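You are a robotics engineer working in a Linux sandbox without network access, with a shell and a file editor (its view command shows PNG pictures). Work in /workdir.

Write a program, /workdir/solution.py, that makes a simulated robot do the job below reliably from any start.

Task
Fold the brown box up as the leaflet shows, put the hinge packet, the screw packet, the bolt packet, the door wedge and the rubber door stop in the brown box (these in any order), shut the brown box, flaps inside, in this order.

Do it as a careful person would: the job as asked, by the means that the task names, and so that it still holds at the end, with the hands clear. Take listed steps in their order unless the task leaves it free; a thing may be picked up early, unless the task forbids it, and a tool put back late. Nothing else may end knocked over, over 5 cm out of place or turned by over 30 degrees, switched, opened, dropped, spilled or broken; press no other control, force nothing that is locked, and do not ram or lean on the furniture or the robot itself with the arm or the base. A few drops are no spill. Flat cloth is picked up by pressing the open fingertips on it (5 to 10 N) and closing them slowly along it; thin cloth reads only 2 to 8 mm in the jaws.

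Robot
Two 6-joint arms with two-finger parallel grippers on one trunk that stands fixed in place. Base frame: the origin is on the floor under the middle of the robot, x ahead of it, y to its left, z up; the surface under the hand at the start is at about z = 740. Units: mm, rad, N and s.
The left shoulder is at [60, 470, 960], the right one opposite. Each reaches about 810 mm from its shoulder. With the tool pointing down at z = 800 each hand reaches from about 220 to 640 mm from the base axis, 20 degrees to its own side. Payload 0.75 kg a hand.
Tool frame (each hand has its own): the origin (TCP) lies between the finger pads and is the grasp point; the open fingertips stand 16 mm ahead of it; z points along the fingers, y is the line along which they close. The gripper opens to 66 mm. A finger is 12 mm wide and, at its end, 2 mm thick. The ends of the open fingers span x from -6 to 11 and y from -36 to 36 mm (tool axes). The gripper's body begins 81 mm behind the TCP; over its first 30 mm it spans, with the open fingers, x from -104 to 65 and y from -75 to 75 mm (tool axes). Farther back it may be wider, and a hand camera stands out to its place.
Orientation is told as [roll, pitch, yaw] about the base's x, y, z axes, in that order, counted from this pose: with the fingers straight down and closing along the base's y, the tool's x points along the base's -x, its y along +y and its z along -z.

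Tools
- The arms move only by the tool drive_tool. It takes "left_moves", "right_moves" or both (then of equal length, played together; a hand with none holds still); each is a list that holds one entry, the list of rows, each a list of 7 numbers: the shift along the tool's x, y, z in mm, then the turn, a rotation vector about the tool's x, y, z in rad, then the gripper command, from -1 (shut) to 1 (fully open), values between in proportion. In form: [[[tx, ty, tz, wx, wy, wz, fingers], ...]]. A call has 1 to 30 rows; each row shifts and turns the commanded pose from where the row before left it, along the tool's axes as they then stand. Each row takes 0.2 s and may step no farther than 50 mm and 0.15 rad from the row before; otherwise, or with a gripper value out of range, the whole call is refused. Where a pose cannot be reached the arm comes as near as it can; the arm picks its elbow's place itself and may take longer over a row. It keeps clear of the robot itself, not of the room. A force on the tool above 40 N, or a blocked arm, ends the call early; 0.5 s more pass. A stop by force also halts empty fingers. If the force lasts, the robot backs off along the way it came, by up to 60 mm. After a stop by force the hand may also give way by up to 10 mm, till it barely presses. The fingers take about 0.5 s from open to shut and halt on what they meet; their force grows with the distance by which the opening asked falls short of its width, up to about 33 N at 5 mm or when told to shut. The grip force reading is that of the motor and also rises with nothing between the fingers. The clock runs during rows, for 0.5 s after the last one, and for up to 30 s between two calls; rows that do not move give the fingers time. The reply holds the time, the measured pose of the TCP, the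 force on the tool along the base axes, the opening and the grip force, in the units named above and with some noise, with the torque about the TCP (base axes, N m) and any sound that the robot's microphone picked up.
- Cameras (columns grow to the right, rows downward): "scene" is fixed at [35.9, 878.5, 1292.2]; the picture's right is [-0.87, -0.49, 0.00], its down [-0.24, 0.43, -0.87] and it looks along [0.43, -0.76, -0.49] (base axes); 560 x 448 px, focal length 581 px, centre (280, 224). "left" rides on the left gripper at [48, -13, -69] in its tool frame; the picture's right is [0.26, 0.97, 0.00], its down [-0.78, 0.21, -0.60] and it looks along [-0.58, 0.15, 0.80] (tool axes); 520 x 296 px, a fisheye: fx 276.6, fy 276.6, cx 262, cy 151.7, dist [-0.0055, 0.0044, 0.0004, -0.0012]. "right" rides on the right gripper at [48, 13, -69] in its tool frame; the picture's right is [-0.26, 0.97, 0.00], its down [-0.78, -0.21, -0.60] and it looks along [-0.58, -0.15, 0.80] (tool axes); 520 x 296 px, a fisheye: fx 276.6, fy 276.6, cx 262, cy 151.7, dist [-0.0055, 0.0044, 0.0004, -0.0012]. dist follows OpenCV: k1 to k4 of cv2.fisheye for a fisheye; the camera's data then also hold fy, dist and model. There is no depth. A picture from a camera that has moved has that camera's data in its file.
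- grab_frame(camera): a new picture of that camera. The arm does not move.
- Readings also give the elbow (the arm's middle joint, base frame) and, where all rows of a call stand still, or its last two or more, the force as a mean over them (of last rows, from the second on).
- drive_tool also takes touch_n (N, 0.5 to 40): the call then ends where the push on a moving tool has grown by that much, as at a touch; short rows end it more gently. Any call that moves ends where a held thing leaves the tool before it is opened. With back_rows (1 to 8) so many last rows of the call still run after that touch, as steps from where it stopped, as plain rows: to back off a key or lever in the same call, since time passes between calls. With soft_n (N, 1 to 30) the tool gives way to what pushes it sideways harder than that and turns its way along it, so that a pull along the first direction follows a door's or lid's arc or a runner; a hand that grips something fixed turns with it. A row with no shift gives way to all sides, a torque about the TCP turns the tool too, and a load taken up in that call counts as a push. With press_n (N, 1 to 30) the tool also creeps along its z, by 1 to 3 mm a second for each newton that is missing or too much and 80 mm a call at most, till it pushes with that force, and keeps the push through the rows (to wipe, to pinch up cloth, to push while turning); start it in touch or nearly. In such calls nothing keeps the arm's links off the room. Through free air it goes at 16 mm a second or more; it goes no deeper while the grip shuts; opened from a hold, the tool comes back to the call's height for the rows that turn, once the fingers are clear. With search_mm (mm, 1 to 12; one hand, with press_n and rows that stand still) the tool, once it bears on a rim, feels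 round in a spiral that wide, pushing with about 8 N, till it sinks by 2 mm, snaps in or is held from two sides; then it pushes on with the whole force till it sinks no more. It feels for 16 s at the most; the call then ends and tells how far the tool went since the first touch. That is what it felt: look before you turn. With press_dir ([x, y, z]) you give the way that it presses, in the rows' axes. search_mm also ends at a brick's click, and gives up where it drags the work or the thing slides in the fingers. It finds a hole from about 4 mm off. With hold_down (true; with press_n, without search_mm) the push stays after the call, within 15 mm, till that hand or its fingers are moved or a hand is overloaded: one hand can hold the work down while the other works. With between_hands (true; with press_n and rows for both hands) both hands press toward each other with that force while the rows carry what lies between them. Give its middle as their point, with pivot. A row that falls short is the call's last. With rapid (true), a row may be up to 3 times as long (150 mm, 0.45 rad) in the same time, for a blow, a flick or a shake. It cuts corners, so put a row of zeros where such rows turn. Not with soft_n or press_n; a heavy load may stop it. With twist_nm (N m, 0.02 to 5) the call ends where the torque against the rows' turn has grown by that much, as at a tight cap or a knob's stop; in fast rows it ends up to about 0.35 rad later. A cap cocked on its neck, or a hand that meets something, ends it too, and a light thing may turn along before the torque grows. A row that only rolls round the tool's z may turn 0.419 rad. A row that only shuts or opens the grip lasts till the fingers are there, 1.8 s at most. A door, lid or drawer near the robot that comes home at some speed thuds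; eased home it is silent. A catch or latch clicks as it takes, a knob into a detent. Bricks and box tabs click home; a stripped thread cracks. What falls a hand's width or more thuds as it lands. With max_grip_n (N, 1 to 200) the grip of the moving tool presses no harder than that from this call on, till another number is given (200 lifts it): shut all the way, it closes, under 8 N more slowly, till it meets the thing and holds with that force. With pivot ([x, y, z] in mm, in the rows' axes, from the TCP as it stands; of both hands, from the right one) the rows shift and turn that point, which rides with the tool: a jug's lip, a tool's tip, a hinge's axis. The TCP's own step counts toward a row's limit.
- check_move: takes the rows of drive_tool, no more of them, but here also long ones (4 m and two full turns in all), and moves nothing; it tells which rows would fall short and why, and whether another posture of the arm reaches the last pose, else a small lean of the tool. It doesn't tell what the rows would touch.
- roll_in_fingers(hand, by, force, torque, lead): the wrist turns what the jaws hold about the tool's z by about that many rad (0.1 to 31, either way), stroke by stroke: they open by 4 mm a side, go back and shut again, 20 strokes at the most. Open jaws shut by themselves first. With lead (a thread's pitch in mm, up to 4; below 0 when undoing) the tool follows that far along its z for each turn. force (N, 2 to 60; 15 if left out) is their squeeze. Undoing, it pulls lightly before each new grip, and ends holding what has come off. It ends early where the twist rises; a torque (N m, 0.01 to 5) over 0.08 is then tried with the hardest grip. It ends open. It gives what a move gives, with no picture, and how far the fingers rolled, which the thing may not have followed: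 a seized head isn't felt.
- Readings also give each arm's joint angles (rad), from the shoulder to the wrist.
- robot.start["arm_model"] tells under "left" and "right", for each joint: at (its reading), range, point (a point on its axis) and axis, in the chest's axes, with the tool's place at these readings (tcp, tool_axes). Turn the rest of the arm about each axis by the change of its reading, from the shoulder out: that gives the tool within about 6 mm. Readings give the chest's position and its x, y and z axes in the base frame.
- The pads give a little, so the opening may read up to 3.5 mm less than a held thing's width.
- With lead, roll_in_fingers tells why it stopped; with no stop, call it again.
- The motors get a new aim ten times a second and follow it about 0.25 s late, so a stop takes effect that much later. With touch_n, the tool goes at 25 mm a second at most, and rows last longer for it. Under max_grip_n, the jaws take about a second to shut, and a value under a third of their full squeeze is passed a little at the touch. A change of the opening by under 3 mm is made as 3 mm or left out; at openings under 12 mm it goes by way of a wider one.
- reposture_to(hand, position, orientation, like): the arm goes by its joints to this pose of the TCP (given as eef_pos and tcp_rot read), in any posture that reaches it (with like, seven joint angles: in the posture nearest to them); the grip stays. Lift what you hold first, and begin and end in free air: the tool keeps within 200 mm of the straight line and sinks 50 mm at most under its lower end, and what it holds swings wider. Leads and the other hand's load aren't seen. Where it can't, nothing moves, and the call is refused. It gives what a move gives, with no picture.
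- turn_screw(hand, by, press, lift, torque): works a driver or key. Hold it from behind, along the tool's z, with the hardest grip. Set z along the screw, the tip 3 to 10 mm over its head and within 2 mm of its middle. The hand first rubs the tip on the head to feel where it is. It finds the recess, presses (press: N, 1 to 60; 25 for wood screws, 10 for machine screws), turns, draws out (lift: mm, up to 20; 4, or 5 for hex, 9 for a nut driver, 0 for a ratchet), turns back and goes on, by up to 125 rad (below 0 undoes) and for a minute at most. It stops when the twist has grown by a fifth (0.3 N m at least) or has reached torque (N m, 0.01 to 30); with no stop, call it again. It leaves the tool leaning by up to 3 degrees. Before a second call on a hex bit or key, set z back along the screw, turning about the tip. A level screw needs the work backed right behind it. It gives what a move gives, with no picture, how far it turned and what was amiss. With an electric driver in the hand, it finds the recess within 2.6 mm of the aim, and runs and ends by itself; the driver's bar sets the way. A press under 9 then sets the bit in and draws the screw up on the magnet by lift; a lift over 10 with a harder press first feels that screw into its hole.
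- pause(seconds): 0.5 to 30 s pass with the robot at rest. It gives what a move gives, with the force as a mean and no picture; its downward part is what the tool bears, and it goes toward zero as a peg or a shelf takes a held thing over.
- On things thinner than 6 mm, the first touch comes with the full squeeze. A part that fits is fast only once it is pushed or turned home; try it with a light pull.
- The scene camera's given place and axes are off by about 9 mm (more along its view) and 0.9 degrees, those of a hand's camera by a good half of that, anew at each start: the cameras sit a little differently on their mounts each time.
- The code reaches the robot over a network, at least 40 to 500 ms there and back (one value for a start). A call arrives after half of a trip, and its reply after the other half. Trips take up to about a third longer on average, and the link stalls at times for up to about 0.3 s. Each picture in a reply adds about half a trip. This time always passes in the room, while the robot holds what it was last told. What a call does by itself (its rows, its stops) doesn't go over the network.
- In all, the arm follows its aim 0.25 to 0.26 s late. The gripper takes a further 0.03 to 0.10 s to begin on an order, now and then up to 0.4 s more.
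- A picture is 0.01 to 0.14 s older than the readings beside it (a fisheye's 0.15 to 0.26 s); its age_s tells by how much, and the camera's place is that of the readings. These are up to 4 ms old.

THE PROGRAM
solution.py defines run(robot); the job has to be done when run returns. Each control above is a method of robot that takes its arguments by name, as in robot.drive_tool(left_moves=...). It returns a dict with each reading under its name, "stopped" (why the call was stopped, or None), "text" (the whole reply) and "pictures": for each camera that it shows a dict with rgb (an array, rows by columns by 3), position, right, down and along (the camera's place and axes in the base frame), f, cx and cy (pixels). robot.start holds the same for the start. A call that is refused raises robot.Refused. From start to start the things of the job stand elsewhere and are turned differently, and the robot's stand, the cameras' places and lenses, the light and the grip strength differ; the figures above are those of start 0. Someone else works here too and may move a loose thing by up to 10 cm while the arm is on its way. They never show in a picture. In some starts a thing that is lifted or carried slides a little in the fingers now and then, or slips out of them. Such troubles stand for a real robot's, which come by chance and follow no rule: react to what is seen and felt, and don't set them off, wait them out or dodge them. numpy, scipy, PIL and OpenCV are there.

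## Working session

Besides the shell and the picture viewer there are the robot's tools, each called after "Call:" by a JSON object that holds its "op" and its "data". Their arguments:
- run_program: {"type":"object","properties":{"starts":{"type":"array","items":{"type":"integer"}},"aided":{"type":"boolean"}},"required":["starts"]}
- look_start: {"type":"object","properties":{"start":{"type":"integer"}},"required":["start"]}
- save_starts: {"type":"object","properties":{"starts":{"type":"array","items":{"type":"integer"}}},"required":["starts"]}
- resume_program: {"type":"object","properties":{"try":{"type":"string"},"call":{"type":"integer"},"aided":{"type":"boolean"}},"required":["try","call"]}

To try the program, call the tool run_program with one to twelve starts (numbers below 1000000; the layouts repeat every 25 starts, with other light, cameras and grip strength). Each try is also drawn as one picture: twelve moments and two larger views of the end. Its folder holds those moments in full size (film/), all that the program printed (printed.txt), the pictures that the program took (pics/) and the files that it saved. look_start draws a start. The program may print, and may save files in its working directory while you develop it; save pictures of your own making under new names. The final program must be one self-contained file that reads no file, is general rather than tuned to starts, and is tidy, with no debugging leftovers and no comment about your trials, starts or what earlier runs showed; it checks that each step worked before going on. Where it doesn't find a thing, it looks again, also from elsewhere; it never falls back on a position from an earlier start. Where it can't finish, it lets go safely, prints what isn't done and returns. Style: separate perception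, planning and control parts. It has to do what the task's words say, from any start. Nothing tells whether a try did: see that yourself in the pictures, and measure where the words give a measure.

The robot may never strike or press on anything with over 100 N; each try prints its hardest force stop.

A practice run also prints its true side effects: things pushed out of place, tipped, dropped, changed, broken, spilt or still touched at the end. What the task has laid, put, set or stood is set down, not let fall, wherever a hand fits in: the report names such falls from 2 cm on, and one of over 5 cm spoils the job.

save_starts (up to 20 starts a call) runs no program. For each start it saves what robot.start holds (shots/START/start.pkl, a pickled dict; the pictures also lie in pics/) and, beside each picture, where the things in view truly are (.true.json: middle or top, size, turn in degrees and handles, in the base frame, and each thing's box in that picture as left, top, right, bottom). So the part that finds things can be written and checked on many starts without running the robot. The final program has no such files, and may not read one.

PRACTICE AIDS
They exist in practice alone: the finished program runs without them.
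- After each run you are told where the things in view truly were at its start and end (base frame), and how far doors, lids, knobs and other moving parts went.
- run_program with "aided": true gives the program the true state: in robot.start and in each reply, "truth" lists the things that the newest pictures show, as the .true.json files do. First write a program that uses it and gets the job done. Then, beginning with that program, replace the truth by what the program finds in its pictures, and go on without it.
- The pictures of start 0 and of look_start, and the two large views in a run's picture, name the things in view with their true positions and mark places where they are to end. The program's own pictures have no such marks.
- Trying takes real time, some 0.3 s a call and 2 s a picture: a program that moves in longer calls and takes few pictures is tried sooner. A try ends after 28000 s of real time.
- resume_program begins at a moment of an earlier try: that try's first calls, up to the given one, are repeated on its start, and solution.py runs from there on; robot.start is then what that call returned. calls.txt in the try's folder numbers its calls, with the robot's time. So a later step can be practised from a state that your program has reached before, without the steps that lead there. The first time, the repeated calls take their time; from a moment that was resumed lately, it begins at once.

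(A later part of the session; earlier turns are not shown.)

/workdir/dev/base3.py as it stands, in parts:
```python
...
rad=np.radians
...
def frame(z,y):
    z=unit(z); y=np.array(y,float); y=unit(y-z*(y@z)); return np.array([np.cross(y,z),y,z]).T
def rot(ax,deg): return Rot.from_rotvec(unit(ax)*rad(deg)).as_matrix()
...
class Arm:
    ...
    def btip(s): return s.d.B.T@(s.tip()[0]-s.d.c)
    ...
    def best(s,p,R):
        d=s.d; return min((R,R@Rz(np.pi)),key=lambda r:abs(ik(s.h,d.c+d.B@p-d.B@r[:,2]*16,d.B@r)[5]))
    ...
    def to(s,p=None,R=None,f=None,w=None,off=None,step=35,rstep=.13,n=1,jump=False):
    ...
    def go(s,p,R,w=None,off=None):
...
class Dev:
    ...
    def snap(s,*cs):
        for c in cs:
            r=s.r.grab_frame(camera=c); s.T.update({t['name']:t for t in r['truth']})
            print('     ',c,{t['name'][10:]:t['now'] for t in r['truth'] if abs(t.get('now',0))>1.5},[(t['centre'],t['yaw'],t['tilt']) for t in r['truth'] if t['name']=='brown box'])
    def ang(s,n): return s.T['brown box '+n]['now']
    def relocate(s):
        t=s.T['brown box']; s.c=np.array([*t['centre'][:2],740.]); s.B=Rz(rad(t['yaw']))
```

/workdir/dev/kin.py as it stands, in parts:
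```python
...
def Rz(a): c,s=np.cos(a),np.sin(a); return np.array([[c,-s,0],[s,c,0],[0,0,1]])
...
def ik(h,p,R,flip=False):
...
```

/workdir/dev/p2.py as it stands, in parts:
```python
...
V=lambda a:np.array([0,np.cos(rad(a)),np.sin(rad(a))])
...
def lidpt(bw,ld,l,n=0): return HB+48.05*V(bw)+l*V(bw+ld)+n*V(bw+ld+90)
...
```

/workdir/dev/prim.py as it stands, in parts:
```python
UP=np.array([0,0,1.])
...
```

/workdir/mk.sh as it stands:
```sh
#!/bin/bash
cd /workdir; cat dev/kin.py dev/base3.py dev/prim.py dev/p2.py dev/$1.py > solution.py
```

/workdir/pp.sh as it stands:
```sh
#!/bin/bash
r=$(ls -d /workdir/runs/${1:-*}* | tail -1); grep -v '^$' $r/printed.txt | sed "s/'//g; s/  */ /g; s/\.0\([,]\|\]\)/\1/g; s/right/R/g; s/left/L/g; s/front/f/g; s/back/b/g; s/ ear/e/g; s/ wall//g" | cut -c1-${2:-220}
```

Call:
{"op": "resume_program", "data": {"try": "045_start12", "call": 329, "aided": true}}

```text
start 12: the program ran to its end; ended at 752 s after 37 calls; force stops 0; side effects: none; picture: runs/046_start12/film.png
truly, at the start (base frame, mm): brown box middle [431.0, 67.0, 741.0], turned -178.0 degrees; hinge packet middle [657.0, 339.0, 749.0], turned -101.0 degrees; brown box inside top [431.0, 65.0, 743.0], turned -178.0 degrees; screw packet middle [329.0, 320.0, 750.0], turned 136.0 degrees; bolt packet middle [414.0, 432.0, 749.0], turned 146.0 degrees; door wedge middle [525.0, -393.0, 750.0], turned -71.0 degrees; rubber door stop middle [370.0, -334.0, 750.0], turned -156.0 degrees; brown box right back ear middle [305.0, -43.0, 741.0], turned to 0.0 degrees (shut 90.0, open 0.0); brown box right lid wing middle [319.0, -147.0, 741.0], turned to 0.0 degrees (shut 90.0, open 0.0); brown box back wall middle [436.0, -38.0, 741.0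], turned to -0.0 degrees (shut 90.0, open 0.0); brown box wall top middle [426.0, 200.0, 741.0], turned to -0.0 degrees (shut 90.0, open 0.0); brown box front wall middle [427.0, 173.0, 741.0], turned to -0.0 degrees (shut 90.0, open 0.0); brown box inner wall middle [425.0, 227.0, 741.0], turned to -0.0 degrees (shut 90.0, open 0.0); brown box lid middle [439.0, -139.0, 741.0], turned to 0.0 degrees (shut 90.0, open 0.0); brown box right front ear middle [297.0, 169.0, 741.0], turned to -0.0 degrees (shut 90.0, open 0.0); brown box right side middle [301.0, 62.0, 741.0], turned to 0.0 degrees (shut 90.0, open 0.0)
truly, at the end (base frame, mm): brown box middle [401.0, 18.0, 741.0], turned -178.0 degrees; hinge packet middle [657.0, 339.0, 749.0], turned -101.0 degrees; brown box inside top [401.0, 16.0, 743.0], turned -178.0 degrees; screw packet middle [329.0, 320.0, 750.0], turned 136.0 degrees; bolt packet middle [414.0, 432.0, 749.0], turned 146.0 degrees; door wedge middle [525.0, -393.0, 750.0], turned -71.0 degrees; rubber door stop middle [366.0, -355.0, 750.0], turned -144.0 degrees; brown box lid flap middle [404.0, -79.0, 903.0], turned to 102.1 degrees (shut 90.0, open 0.0); brown box wall top middle [398.0, 97.0, 790.0], turned to 80.5 degrees (shut 90.0, open 0.0); brown box lid middle [404.0, -103.0, 832.0], turned to 76.9 degrees (shut 90.0, open 0.0); brown box inner wall middle [399.0, 93.0, 767.0], turned to 98.5 degrees (shut 90.0, open 0.0); brown box front wall middle [398.0, 100.0, 766.0], turned to 89.5 degrees (shut 90.0, open 0.0); brown box left lid wing middle [504.0, -82.0, 834.0], turned to 96.4 degrees (shut 90.0, open 0.0); brown box right lid wing middle [304.0, -88.0, 834.0], turned to 97.1 degrees (shut 90.0, open 0.0); brown box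 left back ear middle [484.0, -51.0, 766.0], turned to 103.1 degrees (shut 90.0, open 0.0); brown box left side middle [508.0, 21.0, 766.0], turned to 88.6 degrees (shut 90.0, open 0.0)
truly, parts that move: brown box right back ear turns from 90 (shut) to 0 (open) degrees: 0 at the start, 0 to 152.6 on the way, 150.3 at the end; brown box right lid wing turns from 90 (shut) to 0 (open) degrees: 0 at the start, 0 to 126.1 on the way, 97.1 at the end; brown box back wall turns from 90 (shut) to 0 (open) degrees: -0 at the start, -0.9 to 13.3 on the way, 13.3 at the end; brown box wall top turns from 90 (shut) to 0 (open) degrees: -0 at the start, -0 to 82.4 on the way, 80.5 at the end; brown box front wall turns from 90 (shut) to 0 (open) degrees: -0 at the start, -0 to 89.6 on the way, 89.5 at the end; brown box inner wall turns from 90 (shut) to 0 (open) degrees: -0 at the start, -0 to 98.5 on the way, 98.5 at the end; brown box lid turns from 90 (shut) to 0 (open) degrees: 0 at the start, 0 to 127.8 on the way, 76.9 at the end; brown box right front ear turns from 90 (shut) to 0 (open) degrees: -0 at the start, -0 to 89.6 on the way, 89.6 at the end
28.7 127.1] F [-0.7 -0.5 -2.7] w 66.0 0.0
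      scene {'lid flap': 102.1, 'wall top': 80.5, 'lid': 77.0, 'inner wall': 98.5, 'front wall': 89.5, 'left lid wing': 96.5, 'right lid wing': 97.2, 'left back ear': 103.8, 'left side': 88.6} [([401.0, 18.0, 741.0], -178.0, 0)]
      left {'lid flap': 102.1, 'wall top': 80.5, 'lid': 76.9, 'inner wall': 98.5, 'front wall': 89.5, 'left lid wing': 96.4, 'right lid wing': 97.1, 'left back ear': 103.1, 'left side': 88.6} [([401.0, 18.0, 741.0], -178.0, 0)]
```

```bash
cd /workdir && ./pp.sh "" 330 | sed -E 's/(R|L) (side|be|fe): [0-9.]+,? ?//g; s/(wall top|top|inner|f): [0-9.]+,? ?//g' | cut -c1-200
```

```text
 R {lid: 33.2} [([410, 17, 742], -177, 0)]
l t 703.6 [ 13. -221.6 118.3] at [ 11.9 -221.6 117.5] F [ 0.8 0.5 -3.9] w 30.4 0.1
r t 703.6 [ 5.9 11.5 157.7] at [ 6.6 12.7 149.8] F [-0.4 0.4 -3.5] w 66.0 0.0
r t 705.6 [ 0. 200. 220.] at [ 2.8 200.5 223.6] F [-7. -5.3 0.9] w 66.0 0.0
l t 709.3 [ -0. -78. 65.] at [ 0.2 -82.7 60.7] F [ 1.6 -2.4 1. ] w 39.6 0.1
l t 712.6 [ -0. -78. 25.] at [ -3.6 -78.6 21.8] F [-1.1 0.1 5. ] w 8.5 28.1
l t 715.4 [ 0. -78. 95.] at [ -2.5 -78.2 89.9] F [ 0.9 0.6 -4. ] w 40.5 0.0
 L {lid flap: 102.2, L lid wing: 96.1, } [([400, -9, 742], 180, 0)]
l t 719.7 [106.6 -25. 70. ] at [102.8 -25.2 71.1] F [-0.2 1.6 2.3] w 29.4 0.1
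l t 722.8 [106.6 -25. 30. ] at [105.5 -24.5 30.6] F [ 1.5 -4.1 5.1] w 2.1 28.3
 scene {lid flap: 102.1, lid: 32.1, L lid wing: 96.1} [([401, -7, 742], -179, 0)]
 R {lid flap: 102.1, lid: 32.1} [([401, -7, 742], -179, 0)]
r t 726.5 [ 0. 297.6 42.2] at [ 6.7 289.5 46.2] F [4.1 1.2 2.5] w 66.0 0.0
r t 729.6 [ -0. 144.8 140.6] at [ -3.6 147.7 142.4] F [ 0.2 1. -3.9] w 66.0 0.1
 L {lid flap: 102.1, lid: 78.5, L lid wing: 96.1, R lid wing: 90.4} [([401, -7, 742], -179, 0)]
r t 731.6 [ -0. 70.4 151. ] at [-15.7 85.2 157.3] F [ 4.2 10.4 3.6] w 66.0 0.0
 L {lid flap: 102.1, lid: 91.8, L lid wing: 96.1, R lid wing: 90.8} [([407, 3, 741], -175, 0)]
r t 733.6 [ 0. 18. 131.2] at [ -6.5 22.5 135.4] F [5.3 7.1 0.4] w 66.0 0.1
 L {lid flap: 102.1, lid: 111.7, R lid wing: 110, L lid wing: 107.7} [([405, -2, 741], -177, 0)]
l t 737.2 [ -0. -230. 130.] at [ -0.5 -231.5 127.3] F [ 0.6 0.1 -4.2] w 36.1 0.0
 scene {lid flap: 102.1, lid: 114.5, L lid wing: 107.5, R lid wing: 109.8, b: 13.3, } [([404, 7, 741], -178, 0)]
 L {lid flap: 102.1, lid: 114.5, L lid wing: 107.5, R lid wing: 109.8, b: 13.3, } [([404, 7, 741], -178, 0)]
r t 739.4 [ 0. -10.5 104.3] at [ -3.4 -11.2 110.4] F [4. 6. 3.1] w 65.8 0.1
 L {lid flap: 102.1, lid: 127.2, L lid wing: 107.3, R lid wing: 109.5, } [([402, 11, 741], -178, 0)]
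r t 740.8 [ -0. -18.4 89.9] at [ -1.3 -22.2 96.5] F [3.8 5.8 6. ] w 66.0 0.0
 L {lid flap: 102.1, lid: 127.3, L lid wing: 107.4, R lid wing: 109.5, } [([401, 7, 741], -177, 0)]
r t 742.1 [ -0. -24.1 74.7] at [ -0.4 -27.3 82.1] F [4.4 6.2 5.3] w 66.0 0.0
 L {lid flap: 102.1, lid: 127.3, L lid wing: 107.4, R lid wing: 109.5, } [([400, 1, 741], -177, 0)]
r t 743.6 [ -0. -28.5 50.9] at [ -3.5 -36.4 74.3] F [ 7.1 10.1 17.9] w 66.0 0.1
 L {lid flap: 102.1, lid: 127.8, L lid wing: 117.7, R lid wing: 117.9} [([403, 5, 741], -177, 0)]
r t 745.9 [ -0. -28.5 50.9] at [ -4.7 -39.8 72.4] F [-0.6 4.1 20.1] w 66.0 0.0
 scene {lid flap: 102.1, lid: 127.3, L lid wing: 125.1, R lid wing: 125.2, } [([404, 7, 741], -177, 0)]
 L {lid flap: 102.1, lid: 127.2, L lid wing: 126.1, R lid wing: 126.1, } [([404, 7, 741], -177, 0)]
r t 748.6 [ -0. -28.5 70.9] at [ -2.2 -33.2 74.5] F [-2.6 -3.6 -1.7] w 66.0 0.1
 L {lid flap: 102.1, lid: 126.6, L lid wing: 115.3, R lid wing: 115.3, } [([404, 6, 741], -177, 0)]
r t 750.8 [ -0. -28.5 130.9] at [ -0.7 -28.7 127.1] F [-0.7 -0.5 -2.7] w 66.0 0.0
 scene {lid flap: 102.1, lid: 77, L lid wing: 96.5, R lid wing: 97.2, } [([401, 18, 741], -178, 0)]
 L {lid flap: 102.1, lid: 76.9, L lid wing: 96.4, R lid wing: 97.1, } [([401, 18, 741], -178, 0)]
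```

View /workdir/runs/046_start12/film.png

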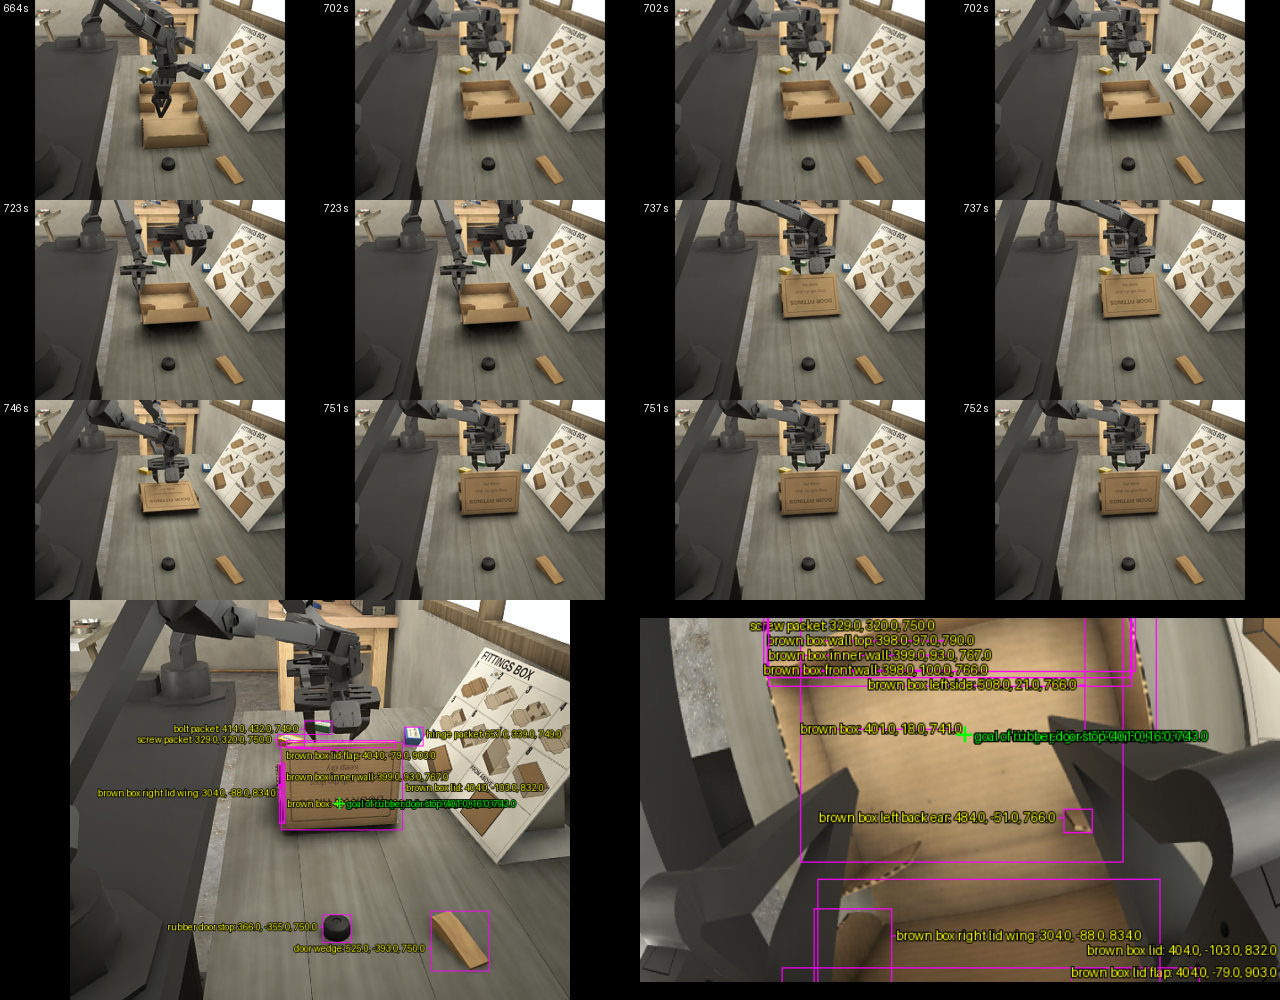

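```bash
cd /workdir && cat >> dev/p2.py <<'EOF'
def flaplift(d,b,peak=45):
    P=lambda t:lidpt(t,0,153.15-3.4+.03*t,16); al=lambda t:np.interp(t,[0,peak],[8,peak-2])
    R0=b.best(P(0),frame(-UP,[0,1,0])); T=lambda t:rot([1,0,0],al(t))@R0
    b.go(P(0)+UP*80,T(0),40,[0,0,16]).to(P(0)+UP*45).run(fix=.6).to(P(0),step=12).to(w=0,n=3).to(n=2).run(b.h,max_grip_n=12)
    for t in np.linspace(0,peak,10)[1:]: b.to(P(t),T(t),f=V(t+90)*1.5)
    b.to(n=2).run('scene')
    for t in np.linspace(peak,20,6)[1:]: b.to(P(t),T(t),f=[0,0,0])
    b.to(w=40,n=3).to(P(20)-T(20)[:,2]*60).run('scene',fix=.3)
def shut(d,a,b,z,p):
    t0=d.ang('back wall')+d.ang('lid'); R0=b.best(np.array([0,200,100]),frame(-V(45),[0,1,0]))
    T=lambda t:rot([1,0,0],np.interp(t,[100,160],[0,18]))@R0
    P=lambda t:lidpt(min(t,90),max(0,t-90),np.interp(t,[20,90],[120,110]),-np.interp(t,[15,30],[9,3]))
    p0=P(t0)+[0,60,-20]
    b.go([0,p0[1],140],T(t0),0,[0,0,16]).to(p0).run(fix=.5).to(P(t0)-UP*20)
    for t in np.arange(t0,135,5):
        b.to(P(t),T(t),step=20,f=V(t+90)*2)
        if any(k<t<=k+5 for k in (50,85,110)): b.run('scene')
    b.run('scene')
    a.to(w=36,n=3,f=[0,0,0]).to(p-z*70).to([0,-230,130]).run('left')
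    for t in np.arange(136,181,4):
        b.to(P(t),T(t),f=V(t+90)*2.5,step=20)
        if t in (152,160,168,180): b.run('left')
    b.to(f=[0,-6,-10]).to(n=3).run('scene','left')
    b.to(f=[0,0,0]).to(P(180)+UP*20,step=5).run('left').to(P(180)+UP*80,step=10).run('scene','left')
EOF
cat > dev/e27.py <<'EOF'
def run(robot):
    d=Dev(robot,(402,1),180); a=d.L; b=d.R; d.snap('right')
    for x in (a,b): x.to(x.btip()+UP*25)
    d.run(fix=1)
    p=np.array([106.55,-25,30]); z=V(-45); R=frame(z,[1,0,0]); R=R if R[2,0]>0 else R@Rz(np.pi)
    a.go(p+UP*70,R,30,[0,0,16]).to(p+UP*40).run(fix=.6).to(p,step=10).to(w=0,n=3).to(n=2).to(f=[0,0,-10]).run('scene','right',max_grip_n=200); d.relocate()
    flaplift(d,b); d.relocate()
    shut(d,a,b,z,p)
    print('\n'*2000)
EOF
./mk.sh e27
```

```text
(no output)
```

Call:
{"op": "resume_program", "data": {"try": "044_start12", "call": 312, "aided": true}}

```text
start 12: the program ran to its end; ended at 693 s after 17 calls; force stops 1, the hardest at 61 N; side effects: kit box right side is still touched; picture: runs/047_start12/film.png
truly, at the start (base frame, mm): brown box middle [431.0, 67.0, 741.0], turned -178.0 degrees; hinge packet middle [657.0, 339.0, 749.0], turned -101.0 degrees; brown box inside top [431.0, 65.0, 743.0], turned -178.0 degrees; screw packet middle [329.0, 320.0, 750.0], turned 136.0 degrees; bolt packet middle [414.0, 432.0, 749.0], turned 146.0 degrees; door wedge middle [525.0, -393.0, 750.0], turned -71.0 degrees; rubber door stop middle [370.0, -334.0, 750.0], turned -156.0 degrees; brown box right back ear middle [305.0, -43.0, 741.0], turned to 0.0 degrees (shut 90.0, open 0.0); brown box right lid wing middle [319.0, -147.0, 741.0], turned to 0.0 degrees (shut 90.0, open 0.0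); brown box back wall middle [436.0, -38.0, 741.0], turned to -0.0 degrees (shut 90.0, open 0.0); brown box wall top middle [426.0, 200.0, 741.0], turned to -0.0 degrees (shut 90.0, open 0.0); brown box front wall middle [427.0, 173.0, 741.0], turned to -0.0 degrees (shut 90.0, open 0.0); brown box inner wall middle [425.0, 227.0, 741.0], turned to -0.0 degrees (shut 90.0, open 0.0); brown box lid middle [439.0, -139.0, 741.0], turned to 0.0 degrees (shut 90.0, open 0.0); brown box right front ear middle [297.0, 169.0, 741.0], turned to -0.0 degrees (shut 90.0, open 0.0); brown box right side middle [301.0, 62.0, 741.0], turned to 0.0 degrees (shut 90.0, open 0.0)
truly, at the end (base frame, mm): brown box middle [403.0, 2.0, 742.0], turned -180.0 degrees; hinge packet middle [657.0, 339.0, 749.0], turned -101.0 degrees; brown box inside top [403.0, 0.0, 743.0], turned -180.0 degrees; bolt packet middle [414.0, 432.0, 749.0], turned 146.0 degrees; door wedge middle [525.0, -393.0, 750.0], turned -71.0 degrees; rubber door stop middle [366.0, -355.0, 750.0], turned -144.0 degrees; brown box right side middle [296.0, 1.0, 766.0], turned to 90.2 degrees (shut 90.0, open 0.0); brown box lid flap middle [404.0, -277.0, 780.0], turned to 92.7 degrees (shut 90.0, open 0.0); brown box right front ear middle [325.0, 80.0, 765.0], turned to 89.6 degrees (shut 90.0, open 0.0); brown box inner wall middle [402.0, 77.0, 767.0], turned to 98.0 degrees (shut 90.0, open 0.0); brown box wall top middle [402.0, 81.0, 790.0], turned to 81.1 degrees (shut 90.0, open 0.0); brown box front wall middle [402.0, 84.0, 766.0], turned to 89.5 degrees (shut 90.0, open 0.0); brown box lid middle [404.0, -204.0, 754.0], turned to -1.7 degrees (shut 90.0, open 0.0); brown box right back ear middle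 [324.0, -79.0, 765.0], turned to 85.8 degrees (shut 90.0, open 0.0); brown box right lid wing middle [304.0, -206.0, 772.0], turned to 96.7 degrees (shut 90.0, open 0.0); brown box left lid wing middle [504.0, -204.0, 772.0], turned to 96.3 degrees (shut 90.0, open 0.0)
truly, parts that move: brown box right back ear turns from 90 (shut) to 0 (open) degrees: 0 at the start, 0 to 85.8 on the way, 85.8 at the end; brown box right lid wing turns from 90 (shut) to 0 (open) degrees: 0 at the start, 0 to 96.7 on the way, 96.7 at the end; brown box back wall turns from 90 (shut) to 0 (open) degrees: -0 at the start, -0 to -0 on the way, 0 at the end; brown box wall top turns from 90 (shut) to 0 (open) degrees: -0 at the start, -0 to 81.1 on the way, 81.1 at the end; brown box front wall turns from 90 (shut) to 0 (open) degrees: -0 at the start, -0 to 89.5 on the way, 89.5 at the end; brown box inner wall turns from 90 (shut) to 0 (open) degrees: -0 at the start, -0 to 98.1 on the way, 98 at the end; brown box lid turns from 90 (shut) to 0 (open) degrees: 0 at the start, -1.7 to 12.7 on the way, -1.7 at the end; brown box right front ear turns from 90 (shut) to 0 (open) degrees: -0 at the start, -0 to 89.6 on the way, 89.6 at the end
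ight {'right side': 90.2, 'lid flap': 92.7, 'right front ear': 89.6, 'inner wall': 98.0, 'wall top': 81.1, 'front wall': 89.5, 'lid': -1.7, 'right back ear': 85.8, 'right lid wing': 96.7, 'left lid wing': 96.3} [([403.0, 2.0, 741.0], -180.0, 0)]
      scene {'right side': 90.2, 'lid flap': 92.7, 'right front ear': 89.6, 'inner wall': 98.0, 'wall top': 81.1, 'front wall': 89.5, 'lid': -1.7, 'right back ear': 85.8, 'right lid wing': 96.7, 'left lid wing': 96.3} [([403.0, 2.0, 742.0], -180.0, 0)]
```

```bash
cd /workdir && ./pp.sh "" 330 | sed -E 's/(R|L) (side|fe): [0-9.]+,? ?//g; s/(wall top|top|inner|f): [0-9.]+,? ?//g' | cut -c1-200
```

```text
 R {lid flap: 102.4, R lid wing: 96.7, L lid wing: 96.3} [([402, 1, 742], 180, 0)]
l t 667.2 [ -0.5 -150.7 153.3] at [ 1.8 -152.8 160.9] F [ 0.2 0.2 -2.5] w 34.5 0.0
r t 667.2 [ 42.1 230.2 123.9] at [ 40.4 228.4 126.6] F [ 0.5 0.5 -3.7] w 65.8 0.0
l t 671.0 [106.6 -25. 70. ] at [100.2 -24.8 72. ] F [-1.5 -0.1 2.4] w 31.5 0.0
l t 674.9 [106.6 -25. 30. ] at [106.6 -22.3 30.3] F [ 1.6 -1.2 12.3] w 1.8 27.7
 scene {R be: 85.5, lid flap: 102.3, R lid wing: 96.7} [([402, 1, 741], 180, 0)]
 R {R be: 85.5, lid flap: 102.3, R lid wing: 96.7} [([402, 1, 741], 180, 0)]
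r t 676.9 [ 0. 279.4 62.4] at [ 1.7 277.6 65.6] F [-0.6 -0.4 2.8] w 41.9 0.0
r t 681.5 [ 0. 279.4 17.4] at [ -0.1 278.2 18.9] F [ 0.6 -0.2 1.9] w 2.3 12.2
 R {lid flap: 97.7, L lid wing: 96.3, R be: 85.5, R lid wing: 96.7} [([402, 1, 741], 180, 0)]
r t 684.7 [ -0. 211.1 153.5] at [ -1.5 210.3 154.2] F [ 6. 8.6 -0.5] w 2.3 12.1
 scene {lid flap: 86.2, lid: 12.7, R be: 85.8, L lid wing: 96.3, R lid wing: 96.7} [([403, 2, 742], -180, 0)]
r t 688.2 [ 0. 238.5 139.3] at [ -0.6 237.1 136.7] F [-0.7 0.7 -3.1] w 40.2 0.2
 scene {lid flap: 92.7, R be: 85.8, lid: -1.7, L lid wing: 96.3, R lid wing: 96.7} [([403, 2, 741], -180, 0)]
r t 692.4 [ -0. 309.3 -32.6] at [ -0.6 308.4 4.3] F [0.8 1.1 3.1] w 0.0 22.3 (stopped in row 15 (R hand), the force on the tool passed its limit at 61 N (the readings are from after the stop); the com
STOP stopped in row 15 (R hand): the force on the tool passed its limit at 61 N (the readings are from after the stop); the commanded pose is now the m
 L {lid flap: 92.7, lid: -1.7, R be: 85.8, R lid wing: 96.7, L lid wing: 96.3} [([403, 2, 741], -180, 0)]
 R {lid flap: 92.7, lid: -1.7, R be: 85.8, R lid wing: 96.7, L lid wing: 96.3} [([403, 2, 741], -180, 0)]
 scene {lid flap: 92.7, lid: -1.7, R be: 85.8, R lid wing: 96.7, L lid wing: 96.3} [([403, 2, 742], -180, 0)]
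```

```bash
cd /workdir && cat >> dev/p2.py <<'EOF'
def liftlid(d,b,sx=1,peak=65,lean=22,l=80):
    P=lambda t:lidpt(t,0,l,14)+[sx*100,0,0]
    R0=rot([0,1,0],-10*sx)@frame(-V(90-lean),[1,0,0]); R0=R0 if R0[1,0]<0 else R0@Rz(np.pi); T=lambda t:rot([1,0,0],t)@R0
    Q=[np.degrees(ik(b.h,d.c+d.B@(P(t)-T(t)[:,2]*16),d.B@T(t))).round() for t in (0,peak/2,peak)]; print(Q)
    if max(abs(q[5]) for q in Q)>165: R0=R0@Rz(np.pi)
    b.go(P(0)+UP*90,R0,36,[0,0,16]).to(P(0)+UP*45-[sx*5,0,0]).run(fix=.6).to(P(0),step=12).to(w=0,n=3).to(n=2).run(b.h,max_grip_n=200)
    for t in np.linspace(0,peak,16)[1:]: b.to(P(t),T(t))
    b.to(n=2).run('scene')
    for t in np.linspace(peak,27,9)[1:]: b.to(P(t),T(t))
    b.to(w=40,n=3).to(P(27)-T(27)[:,2]*70).run('scene',fix=.3)
EOF
sed -i "s/    t0=d.ang('back wall')+d.ang('lid'); R0=b.best/    t0=np.degrees(np.arcsin((d.T['brown box lid']['centre'][2]-741.4)\/124.6)); print('t0',t0); R0=b.best/" dev/p2.py; sed -i 's/flaplift(d,b)/liftlid(d,b)/' dev/e27.py; ./mk.sh e27
```

```text
(no output)
```

Call:
{"op": "resume_program", "data": {"try": "044_start12", "call": 312, "aided": true}}

```text
start 12: the program ran to its end; ended at 722 s after 40 calls; force stops 0; side effects: kit box lid is still touched; picture: runs/048_start12/film.png
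truly, at the start (base frame, mm): brown box middle [431.0, 67.0, 741.0], turned -178.0 degrees; hinge packet middle [657.0, 339.0, 749.0], turned -101.0 degrees; brown box inside top [431.0, 65.0, 743.0], turned -178.0 degrees; screw packet middle [329.0, 320.0, 750.0], turned 136.0 degrees; bolt packet middle [414.0, 432.0, 749.0], turned 146.0 degrees; door wedge middle [525.0, -393.0, 750.0], turned -71.0 degrees; rubber door stop middle [370.0, -334.0, 750.0], turned -156.0 degrees; brown box right back ear middle [305.0, -43.0, 741.0], turned to 0.0 degrees (shut 90.0, open 0.0); brown box right lid wing middle [319.0, -147.0, 741.0], turned to 0.0 degrees (shut 90.0, open 0.0); brown box back wall middle [436.0, -38.0, 741.0], turned to -0.0 degrees (shut 90.0, open 0.0); brown box wall top middle [426.0, 200.0, 741.0], turned to -0.0 degrees (shut 90.0, open 0.0); brown box front wall middle [427.0, 173.0, 741.0], turned to -0.0 degrees (shut 90.0, open 0.0); brown box inner wall middle [425.0, 227.0, 741.0], turned to -0.0 degrees (shut 90.0, open 0.0); brown box lid middle [439.0, -139.0, 741.0], turned to 0.0 degrees (shut 90.0, open 0.0); brown box right front ear middle [297.0, 169.0, 741.0], turned to -0.0 degrees (shut 90.0, open 0.0); brown box right side middle [301.0, 62.0, 741.0], turned to 0.0 degrees (shut 90.0, open 0.0)
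truly, at the end (base frame, mm): brown box middle [404.0, 20.0, 741.0], turned 179.0 degrees; hinge packet middle [657.0, 339.0, 749.0], turned -101.0 degrees; brown box inside top [404.0, 18.0, 743.0], turned 179.0 degrees; screw packet middle [329.0, 320.0, 750.0], turned 136.0 degrees; bolt packet middle [414.0, 432.0, 749.0], turned 146.0 degrees; door wedge middle [525.0, -393.0, 750.0], turned -71.0 degrees; rubber door stop middle [366.0, -355.0, 750.0], turned -144.0 degrees; brown box lid flap middle [404.0, 64.0, 861.0], turned to 102.1 degrees (shut 90.0, open 0.0); brown box lid middle [403.0, -6.0, 834.0], turned to 62.0 degrees (shut 90.0, open 0.0); brown box right lid wing middle [304.0, 8.0, 821.0], turned to 97.0 degrees (shut 90.0, open 0.0); brown box wall top middle [405.0, 98.0, 790.0], turned to 82.9 degrees (shut 90.0, open 0.0); brown box left lid wing middle [504.0, 6.0, 821.0], turned to 96.2 degrees (shut 90.0, open 0.0); brown box inner wall middle [405.0, 95.0, 767.0], turned to 96.2 degrees (shut 90.0, open 0.0); brown box front wall middle [405.0, 102.0, 766.0], turned to 89.4 degrees (shut 90.0, open 0.0); brown box back wall middle [403.0, -65.0, 765.0], turned to 82.1 degrees (shut 90.0, open 0.0); brown box right side middle [297.0, 21.0, 766.0], turned to 90.0 degrees (shut 90.0, open 0.0)
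truly, parts that move: brown box right back ear turns from 90 (shut) to 0 (open) degrees: 0 at the start, 0 to 90 on the way, 90 at the end; brown box right lid wing turns from 90 (shut) to 0 (open) degrees: 0 at the start, 0 to 100.2 on the way, 97 at the end; brown box back wall turns from 90 (shut) to 0 (open) degrees: -0 at the start, -0 to 90.6 on the way, 82.1 at the end; brown box wall top turns from 90 (shut) to 0 (open) degrees: -0 at the start, -0 to 82.9 on the way, 82.9 at the end; brown box front wall turns from 90 (shut) to 0 (open) degrees: -0 at the start, -0 to 89.5 on the way, 89.4 at the end; brown box inner wall turns from 90 (shut) to 0 (open) degrees: -0 at the start, -0 to 98.1 on the way, 96.2 at the end; brown box lid turns from 90 (shut) to 0 (open) degrees: 0 at the start, -0.7 to 92.4 on the way, 62 at the end; brown box right front ear turns from 90 (shut) to 0 (open) degrees: -0 at the start, -0 to 89.6 on the way, 89.6 at the end
5] F [-0.3  0.1 -4.5] w 0.0 22.4
      scene {'lid flap': 102.1, 'lid': 62.2, 'right lid wing': 97.0, 'wall top': 82.9, 'left lid wing': 96.2, 'inner wall': 96.2, 'front wall': 89.4, 'back wall': 82.1, 'right side': 90.0, 'left side': 89.5} [([404.0, 20.0, 741.0], 179.0, 0)]
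      left {'lid flap': 102.1, 'lid': 62.0, 'right lid wing': 97.0, 'wall top': 82.9, 'left lid wing': 96.2, 'inner wall': 96.2, 'front wall': 89.4, 'back wall': 82.1, 'right side': 90.0} [([404.0, 20.0, 741.0], 179.0, 0)]
```

```bash
cd /workdir && ./pp.sh "" 330 | sed -E 's/(R|L) (side|fe): [0-9.]+,? ?//g; s/(wall top|top|inner|f): [0-9.]+,? ?//g' | cut -c1-200 | tail -n +8
```

```text
[array([ 33., 24., 125., 44., 35., 87.]), array([ 50., 26., 100., 1., 69., 144.]), array([ 61., 53., 52., -12., 117., 156.])]
r t 679.3 [ 95. 209.6 60.4] at [ 95.7 208.8 63.4] F [-0.7 -0.7 3.3] w 35.9 0.0
r t 682.5 [100. 209.6 15.4] at [ 99.6 208.7 17.9] F [-0.4 0.3 0.8] w 1.8 27.8
 R {R lid wing: 99.3, lid flap: 102.3, R be: 85.5} [([403, 1, 741], 180, 0)]
r t 686.9 [100. 123. 123.4] at [ 98.3 126. 122.3] F [ 6.5 12.3 -0.1] w 1.8 27.9
 scene {R lid wing: 100.2, lid: 9.1, R be: 87.5, lid flap: 102.3, b: 56.6} [([403, 1, 741], -180, 0)]
r t 690.7 [ 88.7 183.6 140.9] at [ 88.5 185.8 140. ] F [-0.3 0.4 -3. ] w 39.8 0.2
 scene {R lid wing: 97.1, R be: 86.3, lid flap: 102.3, b: 18.2} [([403, 2, 741], -180, 0)]
t0 18.04665565827397
r t 695.7 [ -0. 303.7 26.1] at [ 3.2 300.9 28.5] F [4. 0.4 2.8] w 0.0 22.0
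r t 698.4 [ 0. 182.1 130.1] at [ 0.9 181.3 128.8] F [ 0.2 1.3 -4.1] w 0.0 21.4
 scene {lid flap: 102.3, lid: 7.6, L lid wing: 96.3, R lid wing: 97.1, R be: 87.0} [([403, 2, 742], -180, 0)]
r t 700.8 [ 0. 89.9 159.5] at [ 1.7 90.1 159. ] F [5.4 5.9 0.2] w 0.0 22.2
 scene {lid flap: 102.3, lid: 9.8, L lid wing: 96.3, R lid wing: 97.1, R be: 89.0} [([403, 2, 742], -180, 0)]
r t 702.8 [ 0. 41.2 151.8] at [ -0. 41.8 151.4] F [4.8 6.5 0.6] w 0.0 21.6
 scene {lid: 21.6, lid flap: 102.3, R lid wing: 97.1, L lid wing: 96.3, R be: 90.0} [([404, 2, 741], -180, 0)]
r t 704.6 [ 0. 8.7 131.9] at [ -0.7 9.9 129.5] F [4.8 5.7 1.9] w 0.0 21.8
 scene {lid: 42.2, lid flap: 102.3, R lid wing: 97.1, L lid wing: 96.3, R be: 90.0} [([404, 2, 741], -180, 0)]
l t 708.1 [ -0. -230. 130.] at [ 0.9 -228.4 127.7] F [ 1.9 -0.4 -3.1] w 35.6 0.1
 L {lid: 41, lid flap: 102.3, R lid wing: 97, L lid wing: 96.2, b: 90.5, L be: 90, R be: 90.0} [([405, 7, 741], 179, 0)]
r t 710.0 [ -0. -14.2 103.7] at [ 0.8 -13.3 100.4] F [4.3 6.2 1.9] w 0.0 21.8
 L {lid: 61.3, lid flap: 102.3, R lid wing: 97, L lid wing: 96.2, b: 90.5, } [([405, 7, 741], 179, 0)]
r t 711.4 [ -0. -20.8 89.9] at [ 1.1 -18.9 85.6] F [5.9 6.9 2.3] w 0.0 21.8
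 L {lid: 70.3, lid flap: 102.3, R lid wing: 97, L lid wing: 96.2, b: 90.5, } [([404, 6, 741], 179, 0)]
r t 712.8 [ -0. -25.4 75.3] at [ 0.9 -23.2 69.3] F [5.3 5.9 2.1] w 0.0 22.0
 L {lid: 80, lid flap: 102.2, R lid wing: 97, L lid wing: 96.2, b: 90.5, } [([404, 6, 741], 179, 0)]
r t 714.5 [ -0. -28.5 52.5] at [ 0.3 -25.4 48. ] F [2.8 4.7 3.8] w 0.0 21.8
 L {lid: 92.3, lid flap: 102.1, b: 90.5, R lid wing: 97, L lid wing: 96.2, } [([405, 7, 741], 179, 0)]
r t 716.6 [ -0. -28.5 52.5] at [ 0.5 -27.1 47.3] F [1.6 8.9 9.4] w 0.0 21.7
 scene {lid: 92.4, lid flap: 103.9, b: 90.6, R lid wing: 97, L lid wing: 96.2, } [([405, 8, 741], 179, 0)]
 L {lid: 92.4, lid flap: 103.9, b: 90.6, R lid wing: 97, L lid wing: 96.2, } [([405, 8, 741], 179, 0)]
r t 719.3 [ -0. -28.5 72.5] at [ 0.9 -27.9 62.6] F [ 0. 1.4 -3.5] w 0.0 21.4
 L {lid: 85, lid flap: 102.1, R lid wing: 97, b: 89.2, L lid wing: 96.2, } [([404, 9, 741], 179, 0)]
r t 721.5 [ -0. -28.5 132.5] at [ 3. -27.5 121.5] F [-0.3 0.1 -4.5] w 0.0 22.4
 scene {lid flap: 102.1, lid: 62.2, R lid wing: 97, L lid wing: 96.2, b: 82.1, } [([404, 20, 741], 179, 0)]
 L {lid flap: 102.1, lid: 62, R lid wing: 97, L lid wing: 96.2, b: 82.1, } [([404, 20, 741], 179, 0)]
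```

```bash
cd /workdir && cat >> dev/p2.py <<'EOF'
def unbend(d,b,cp,out,th0,th):
    out=np.array(out,float); cp=np.array(cp,float)+UP*1.4; ax=np.cross(out,UP); E=lambda t:out*np.cos(rad(t))+UP*np.sin(rad(t))
    R=b.best(cp,frame(-UP,out)); T=lambda t:rot(ax,t-90)@R
    b.go(cp+UP*90,T(th0),36,[0,0,16]).to(cp+E(th0)*55).run(fix=.7).to(cp+E(th0)*10,step=12).to(w=0,n=3).to(n=2).run(max_grip_n=200)
    for t in np.linspace(th0,th,6)[1:]: b.to(cp+E(t)*10,T(t))
    b.to(n=2).run(b.h).to(cp+E(90)*10,T(90),w=30,n=3).to(cp+UP*80).run(b.h,fix=.3); d.relocate()
EOF
python3 - <<'EOF'
s=open('/workdir/dev/e27.py').read()
s=s.replace("    liftlid(d,b)","    unbend(d,b,[0,282.7,0],[0,1,0],102,78); unbend(d,b,[-102,225,0],[-1,0,0],96,84)\n    liftlid(d,b,tx=0)")
open('/workdir/dev/e28.py','w').write(s)
s=open('/workdir/dev/p2.py').read()
s=s.replace("peak=65,lean=22,l=80)","peak=65,lean=22,l=80,tx=10)").replace("rot([0,1,0],-10*sx)","rot([0,1,0],-tx*sx)")
open('/workdir/dev/p2.py','w').write(s)
EOF
./mk.sh e28
```

```text
(no output)
```

Call:
{"op": "resume_program", "data": {"try": "044_start12", "call": 312, "aided": true}}

```text
start 12: the program ran to its end; ended at 744 s after 52 calls; force stops 0; side effects: kit box lid is still touched; picture: runs/049_start12/film.png
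truly, at the start (base frame, mm): brown box middle [431.0, 67.0, 741.0], turned -178.0 degrees; hinge packet middle [657.0, 339.0, 749.0], turned -101.0 degrees; brown box inside top [431.0, 65.0, 743.0], turned -178.0 degrees; screw packet middle [329.0, 320.0, 750.0], turned 136.0 degrees; bolt packet middle [414.0, 432.0, 749.0], turned 146.0 degrees; door wedge middle [525.0, -393.0, 750.0], turned -71.0 degrees; rubber door stop middle [370.0, -334.0, 750.0], turned -156.0 degrees; brown box right back ear middle [305.0, -43.0, 741.0], turned to 0.0 degrees (shut 90.0, open 0.0); brown box right lid wing middle [319.0, -147.0, 741.0], turned to 0.0 degrees (shut 90.0, open 0.0); brown box back wall middle [436.0, -38.0, 741.0], turned to -0.0 degrees (shut 90.0, open 0.0); brown box wall top middle [426.0, 200.0, 741.0], turned to -0.0 degrees (shut 90.0, open 0.0); brown box front wall middle [427.0, 173.0, 741.0], turned to -0.0 degrees (shut 90.0, open 0.0); brown box inner wall middle [425.0, 227.0, 741.0], turned to -0.0 degrees (shut 90.0, open 0.0); brown box lid middle [439.0, -139.0, 741.0], turned to 0.0 degrees (shut 90.0, open 0.0); brown box right front ear middle [297.0, 169.0, 741.0], turned to -0.0 degrees (shut 90.0, open 0.0); brown box right side middle [301.0, 62.0, 741.0], turned to 0.0 degrees (shut 90.0, open 0.0)
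truly, at the end (base frame, mm): brown box middle [402.0, 46.0, 741.0], turned -179.0 degrees; hinge packet middle [657.0, 339.0, 749.0], turned -101.0 degrees; brown box inside top [402.0, 45.0, 743.0], turned -179.0 degrees; screw packet middle [329.0, 320.0, 750.0], turned 136.0 degrees; bolt packet middle [414.0, 432.0, 749.0], turned 146.0 degrees; door wedge middle [525.0, -393.0, 750.0], turned -71.0 degrees; rubber door stop middle [366.0, -355.0, 750.0], turned -144.0 degrees; brown box lid middle [402.0, 11.0, 841.0], turned to 59.0 degrees (shut 90.0, open 0.0); brown box lid flap middle [401.0, 86.0, 887.0], turned to 58.3 degrees (shut 90.0, open 0.0); brown box right lid wing middle [300.0, 24.0, 829.0], turned to 90.7 degrees (shut 90.0, open 0.0); brown box left lid wing middle [505.0, 28.0, 829.0], turned to 87.6 degrees (shut 90.0, open 0.0); brown box back wall middle [403.0, -40.0, 765.0], turned to 78.1 degrees (shut 90.0, open 0.0); brown box wall top middle [400.0, 125.0, 790.0], turned to 84.1 degrees (shut 90.0, open 0.0); brown box inner wall middle [400.0, 121.0, 767.0], turned to 95.0 degrees (shut 90.0, open 0.0); brown box left back ear middle [483.0, -31.0, 766.0], turned to 88.6 degrees (shut 90.0, open 0.0); brown box right back ear middle [324.0, -34.0, 765.0], turned to 88.9 degrees (shut 90.0, open 0.0)
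truly, parts that move: brown box right back ear turns from 90 (shut) to 0 (open) degrees: 0 at the start, 0 to 90 on the way, 88.9 at the end; brown box right lid wing turns from 90 (shut) to 0 (open) degrees: 0 at the start, 0 to 96.7 on the way, 90.7 at the end; brown box back wall turns from 90 (shut) to 0 (open) degrees: -0 at the start, -0 to 90.5 on the way, 78.1 at the end; brown box wall top turns from 90 (shut) to 0 (open) degrees: -0 at the start, -0 to 84.1 on the way, 84.1 at the end; brown box front wall turns from 90 (shut) to 0 (open) degrees: -0 at the start, -0 to 89.5 on the way, 89.4 at the end; brown box inner wall turns from 90 (shut) to 0 (open) degrees: -0 at the start, -0 to 98.1 on the way, 95 at the end; brown box lid turns from 90 (shut) to 0 (open) degrees: 0 at the start, -0.7 to 86.7 on the way, 59 at the end; brown box right front ear turns from 90 (shut) to 0 (open) degrees: -0 at the start, -0 to 89.6 on the way, 89.6 at the end
 0.  -3.9] w 0.0 22.1
      scene {'lid': 59.0, 'lid flap': 58.3, 'right lid wing': 90.7, 'left lid wing': 87.6, 'back wall': 78.2, 'wall top': 84.1, 'right back ear': 88.9, 'front wall': 89.4, 'right side': 90.2, 'left side': 89.0} [([402.0, 46.0, 741.0], -179.0, 0)]
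      left {'lid': 59.0, 'lid flap': 58.3, 'right lid wing': 90.7, 'left lid wing': 87.6, 'back wall': 78.2, 'wall top': 84.1, 'inner wall': 95.0, 'left back ear': 88.6, 'right back ear': 88.9} [([402.0, 46.0, 741.0], -179.0, 0)]
```

```bash
cd /workdir && ./pp.sh "" 330 | sed -E 's/(R|L) (side|fe|be): [0-9.]+,? ?//g; s/(wall top|top|inner|f): [0-9.]+,? ?//g' | cut -c1-200 | tail -n +8 | grep -E "\{|heard|STOP"
```

```text
 R {lid flap: 77.6, L lid wing: 96.3, R lid wing: 96.7} [([402, 1, 742], 180, 0)]
 R {lid flap: 82.6, L lid wing: 96.3, R lid wing: 96.7} [([402, 1, 741], 180, 0)]
 R {L lid wing: 83.5, lid flap: 82.6, } [([402, 1, 742], 180, 0)]
 R {L lid wing: 83.5, lid flap: 82.6, } [([402, 1, 742], 180, 0)]
 R {R lid wing: 90.3, lid flap: 82.6, } [([403, 2, 742], -180, 0)]
 scene {R lid wing: 92, lid: 8, lid flap: 83.3, b: 58.4} [([404, 4, 741], -179, 0)]
 scene {R lid wing: 90.7, lid flap: 83.3, b: 18.8} [([404, 4, 741], -179, 0)]
 scene {lid flap: 83.3, lid: 7.2, R lid wing: 90.7, L lid wing: 83.5, } [([404, 4, 742], -179, 0)]
 scene {lid: 9.5, lid flap: 83.4, R lid wing: 90.7, L lid wing: 83.5, } [([404, 4, 741], -179, 0)]
 scene {lid: 22.5, lid flap: 83.4, R lid wing: 90.7, L lid wing: 83.5, } [([404, 4, 741], -179, 0)]
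 scene {lid: 41.1, lid flap: 83.4, R lid wing: 90.7, L lid wing: 83.5, } [([404, 4, 741], -179, 0)]
 L {lid: 41, lid flap: 86.6, L lid wing: 83.5, R lid wing: 90.7, b: 90.5, } [([405, 9, 741], -180, 0)]
 L {lid: 60.5, lid flap: 86.6, L lid wing: 86.8, R lid wing: 90.7, b: 90.5, } [([405, 9, 741], -180, 0)]
 L {lid: 70, lid flap: 86.6, R lid wing: 90.7, L lid wing: 87.1, b: 90.5, } [([405, 9, 741], -180, 0)]
 L {lid: 74.2, lid flap: 86.5, R lid wing: 90.7, L lid wing: 87.2, b: 90.5, } [([407, 13, 741], -180, 0)]
 L {lid: 75.7, lid flap: 78.7, R lid wing: 90.7, L lid wing: 87.2, b: 90.5, } [([412, 22, 741], 180, 0)]
 scene {lid: 86.7, lid flap: 28.1, b: 90.5, R lid wing: 90.7, L lid wing: 87.6, } [([405, 23, 741], -180, 0)]
 L {lid: 86.7, lid flap: 27.4, b: 90.5, R lid wing: 90.7, L lid wing: 87.6, } [([405, 23, 741], -180, 0)]
 L {lid: 84, lid flap: 58, b: 87.1, R lid wing: 90.7, L lid wing: 87.6, } [([403, 19, 741], -179, 0)]
 scene {lid: 59, lid flap: 58.3, R lid wing: 90.7, L lid wing: 87.6, b: 78.2, } [([402, 46, 741], -179, 0)]
 L {lid: 59, lid flap: 58.3, R lid wing: 90.7, L lid wing: 87.6, b: 78.2, } [([402, 46, 741], -179, 0)]
```

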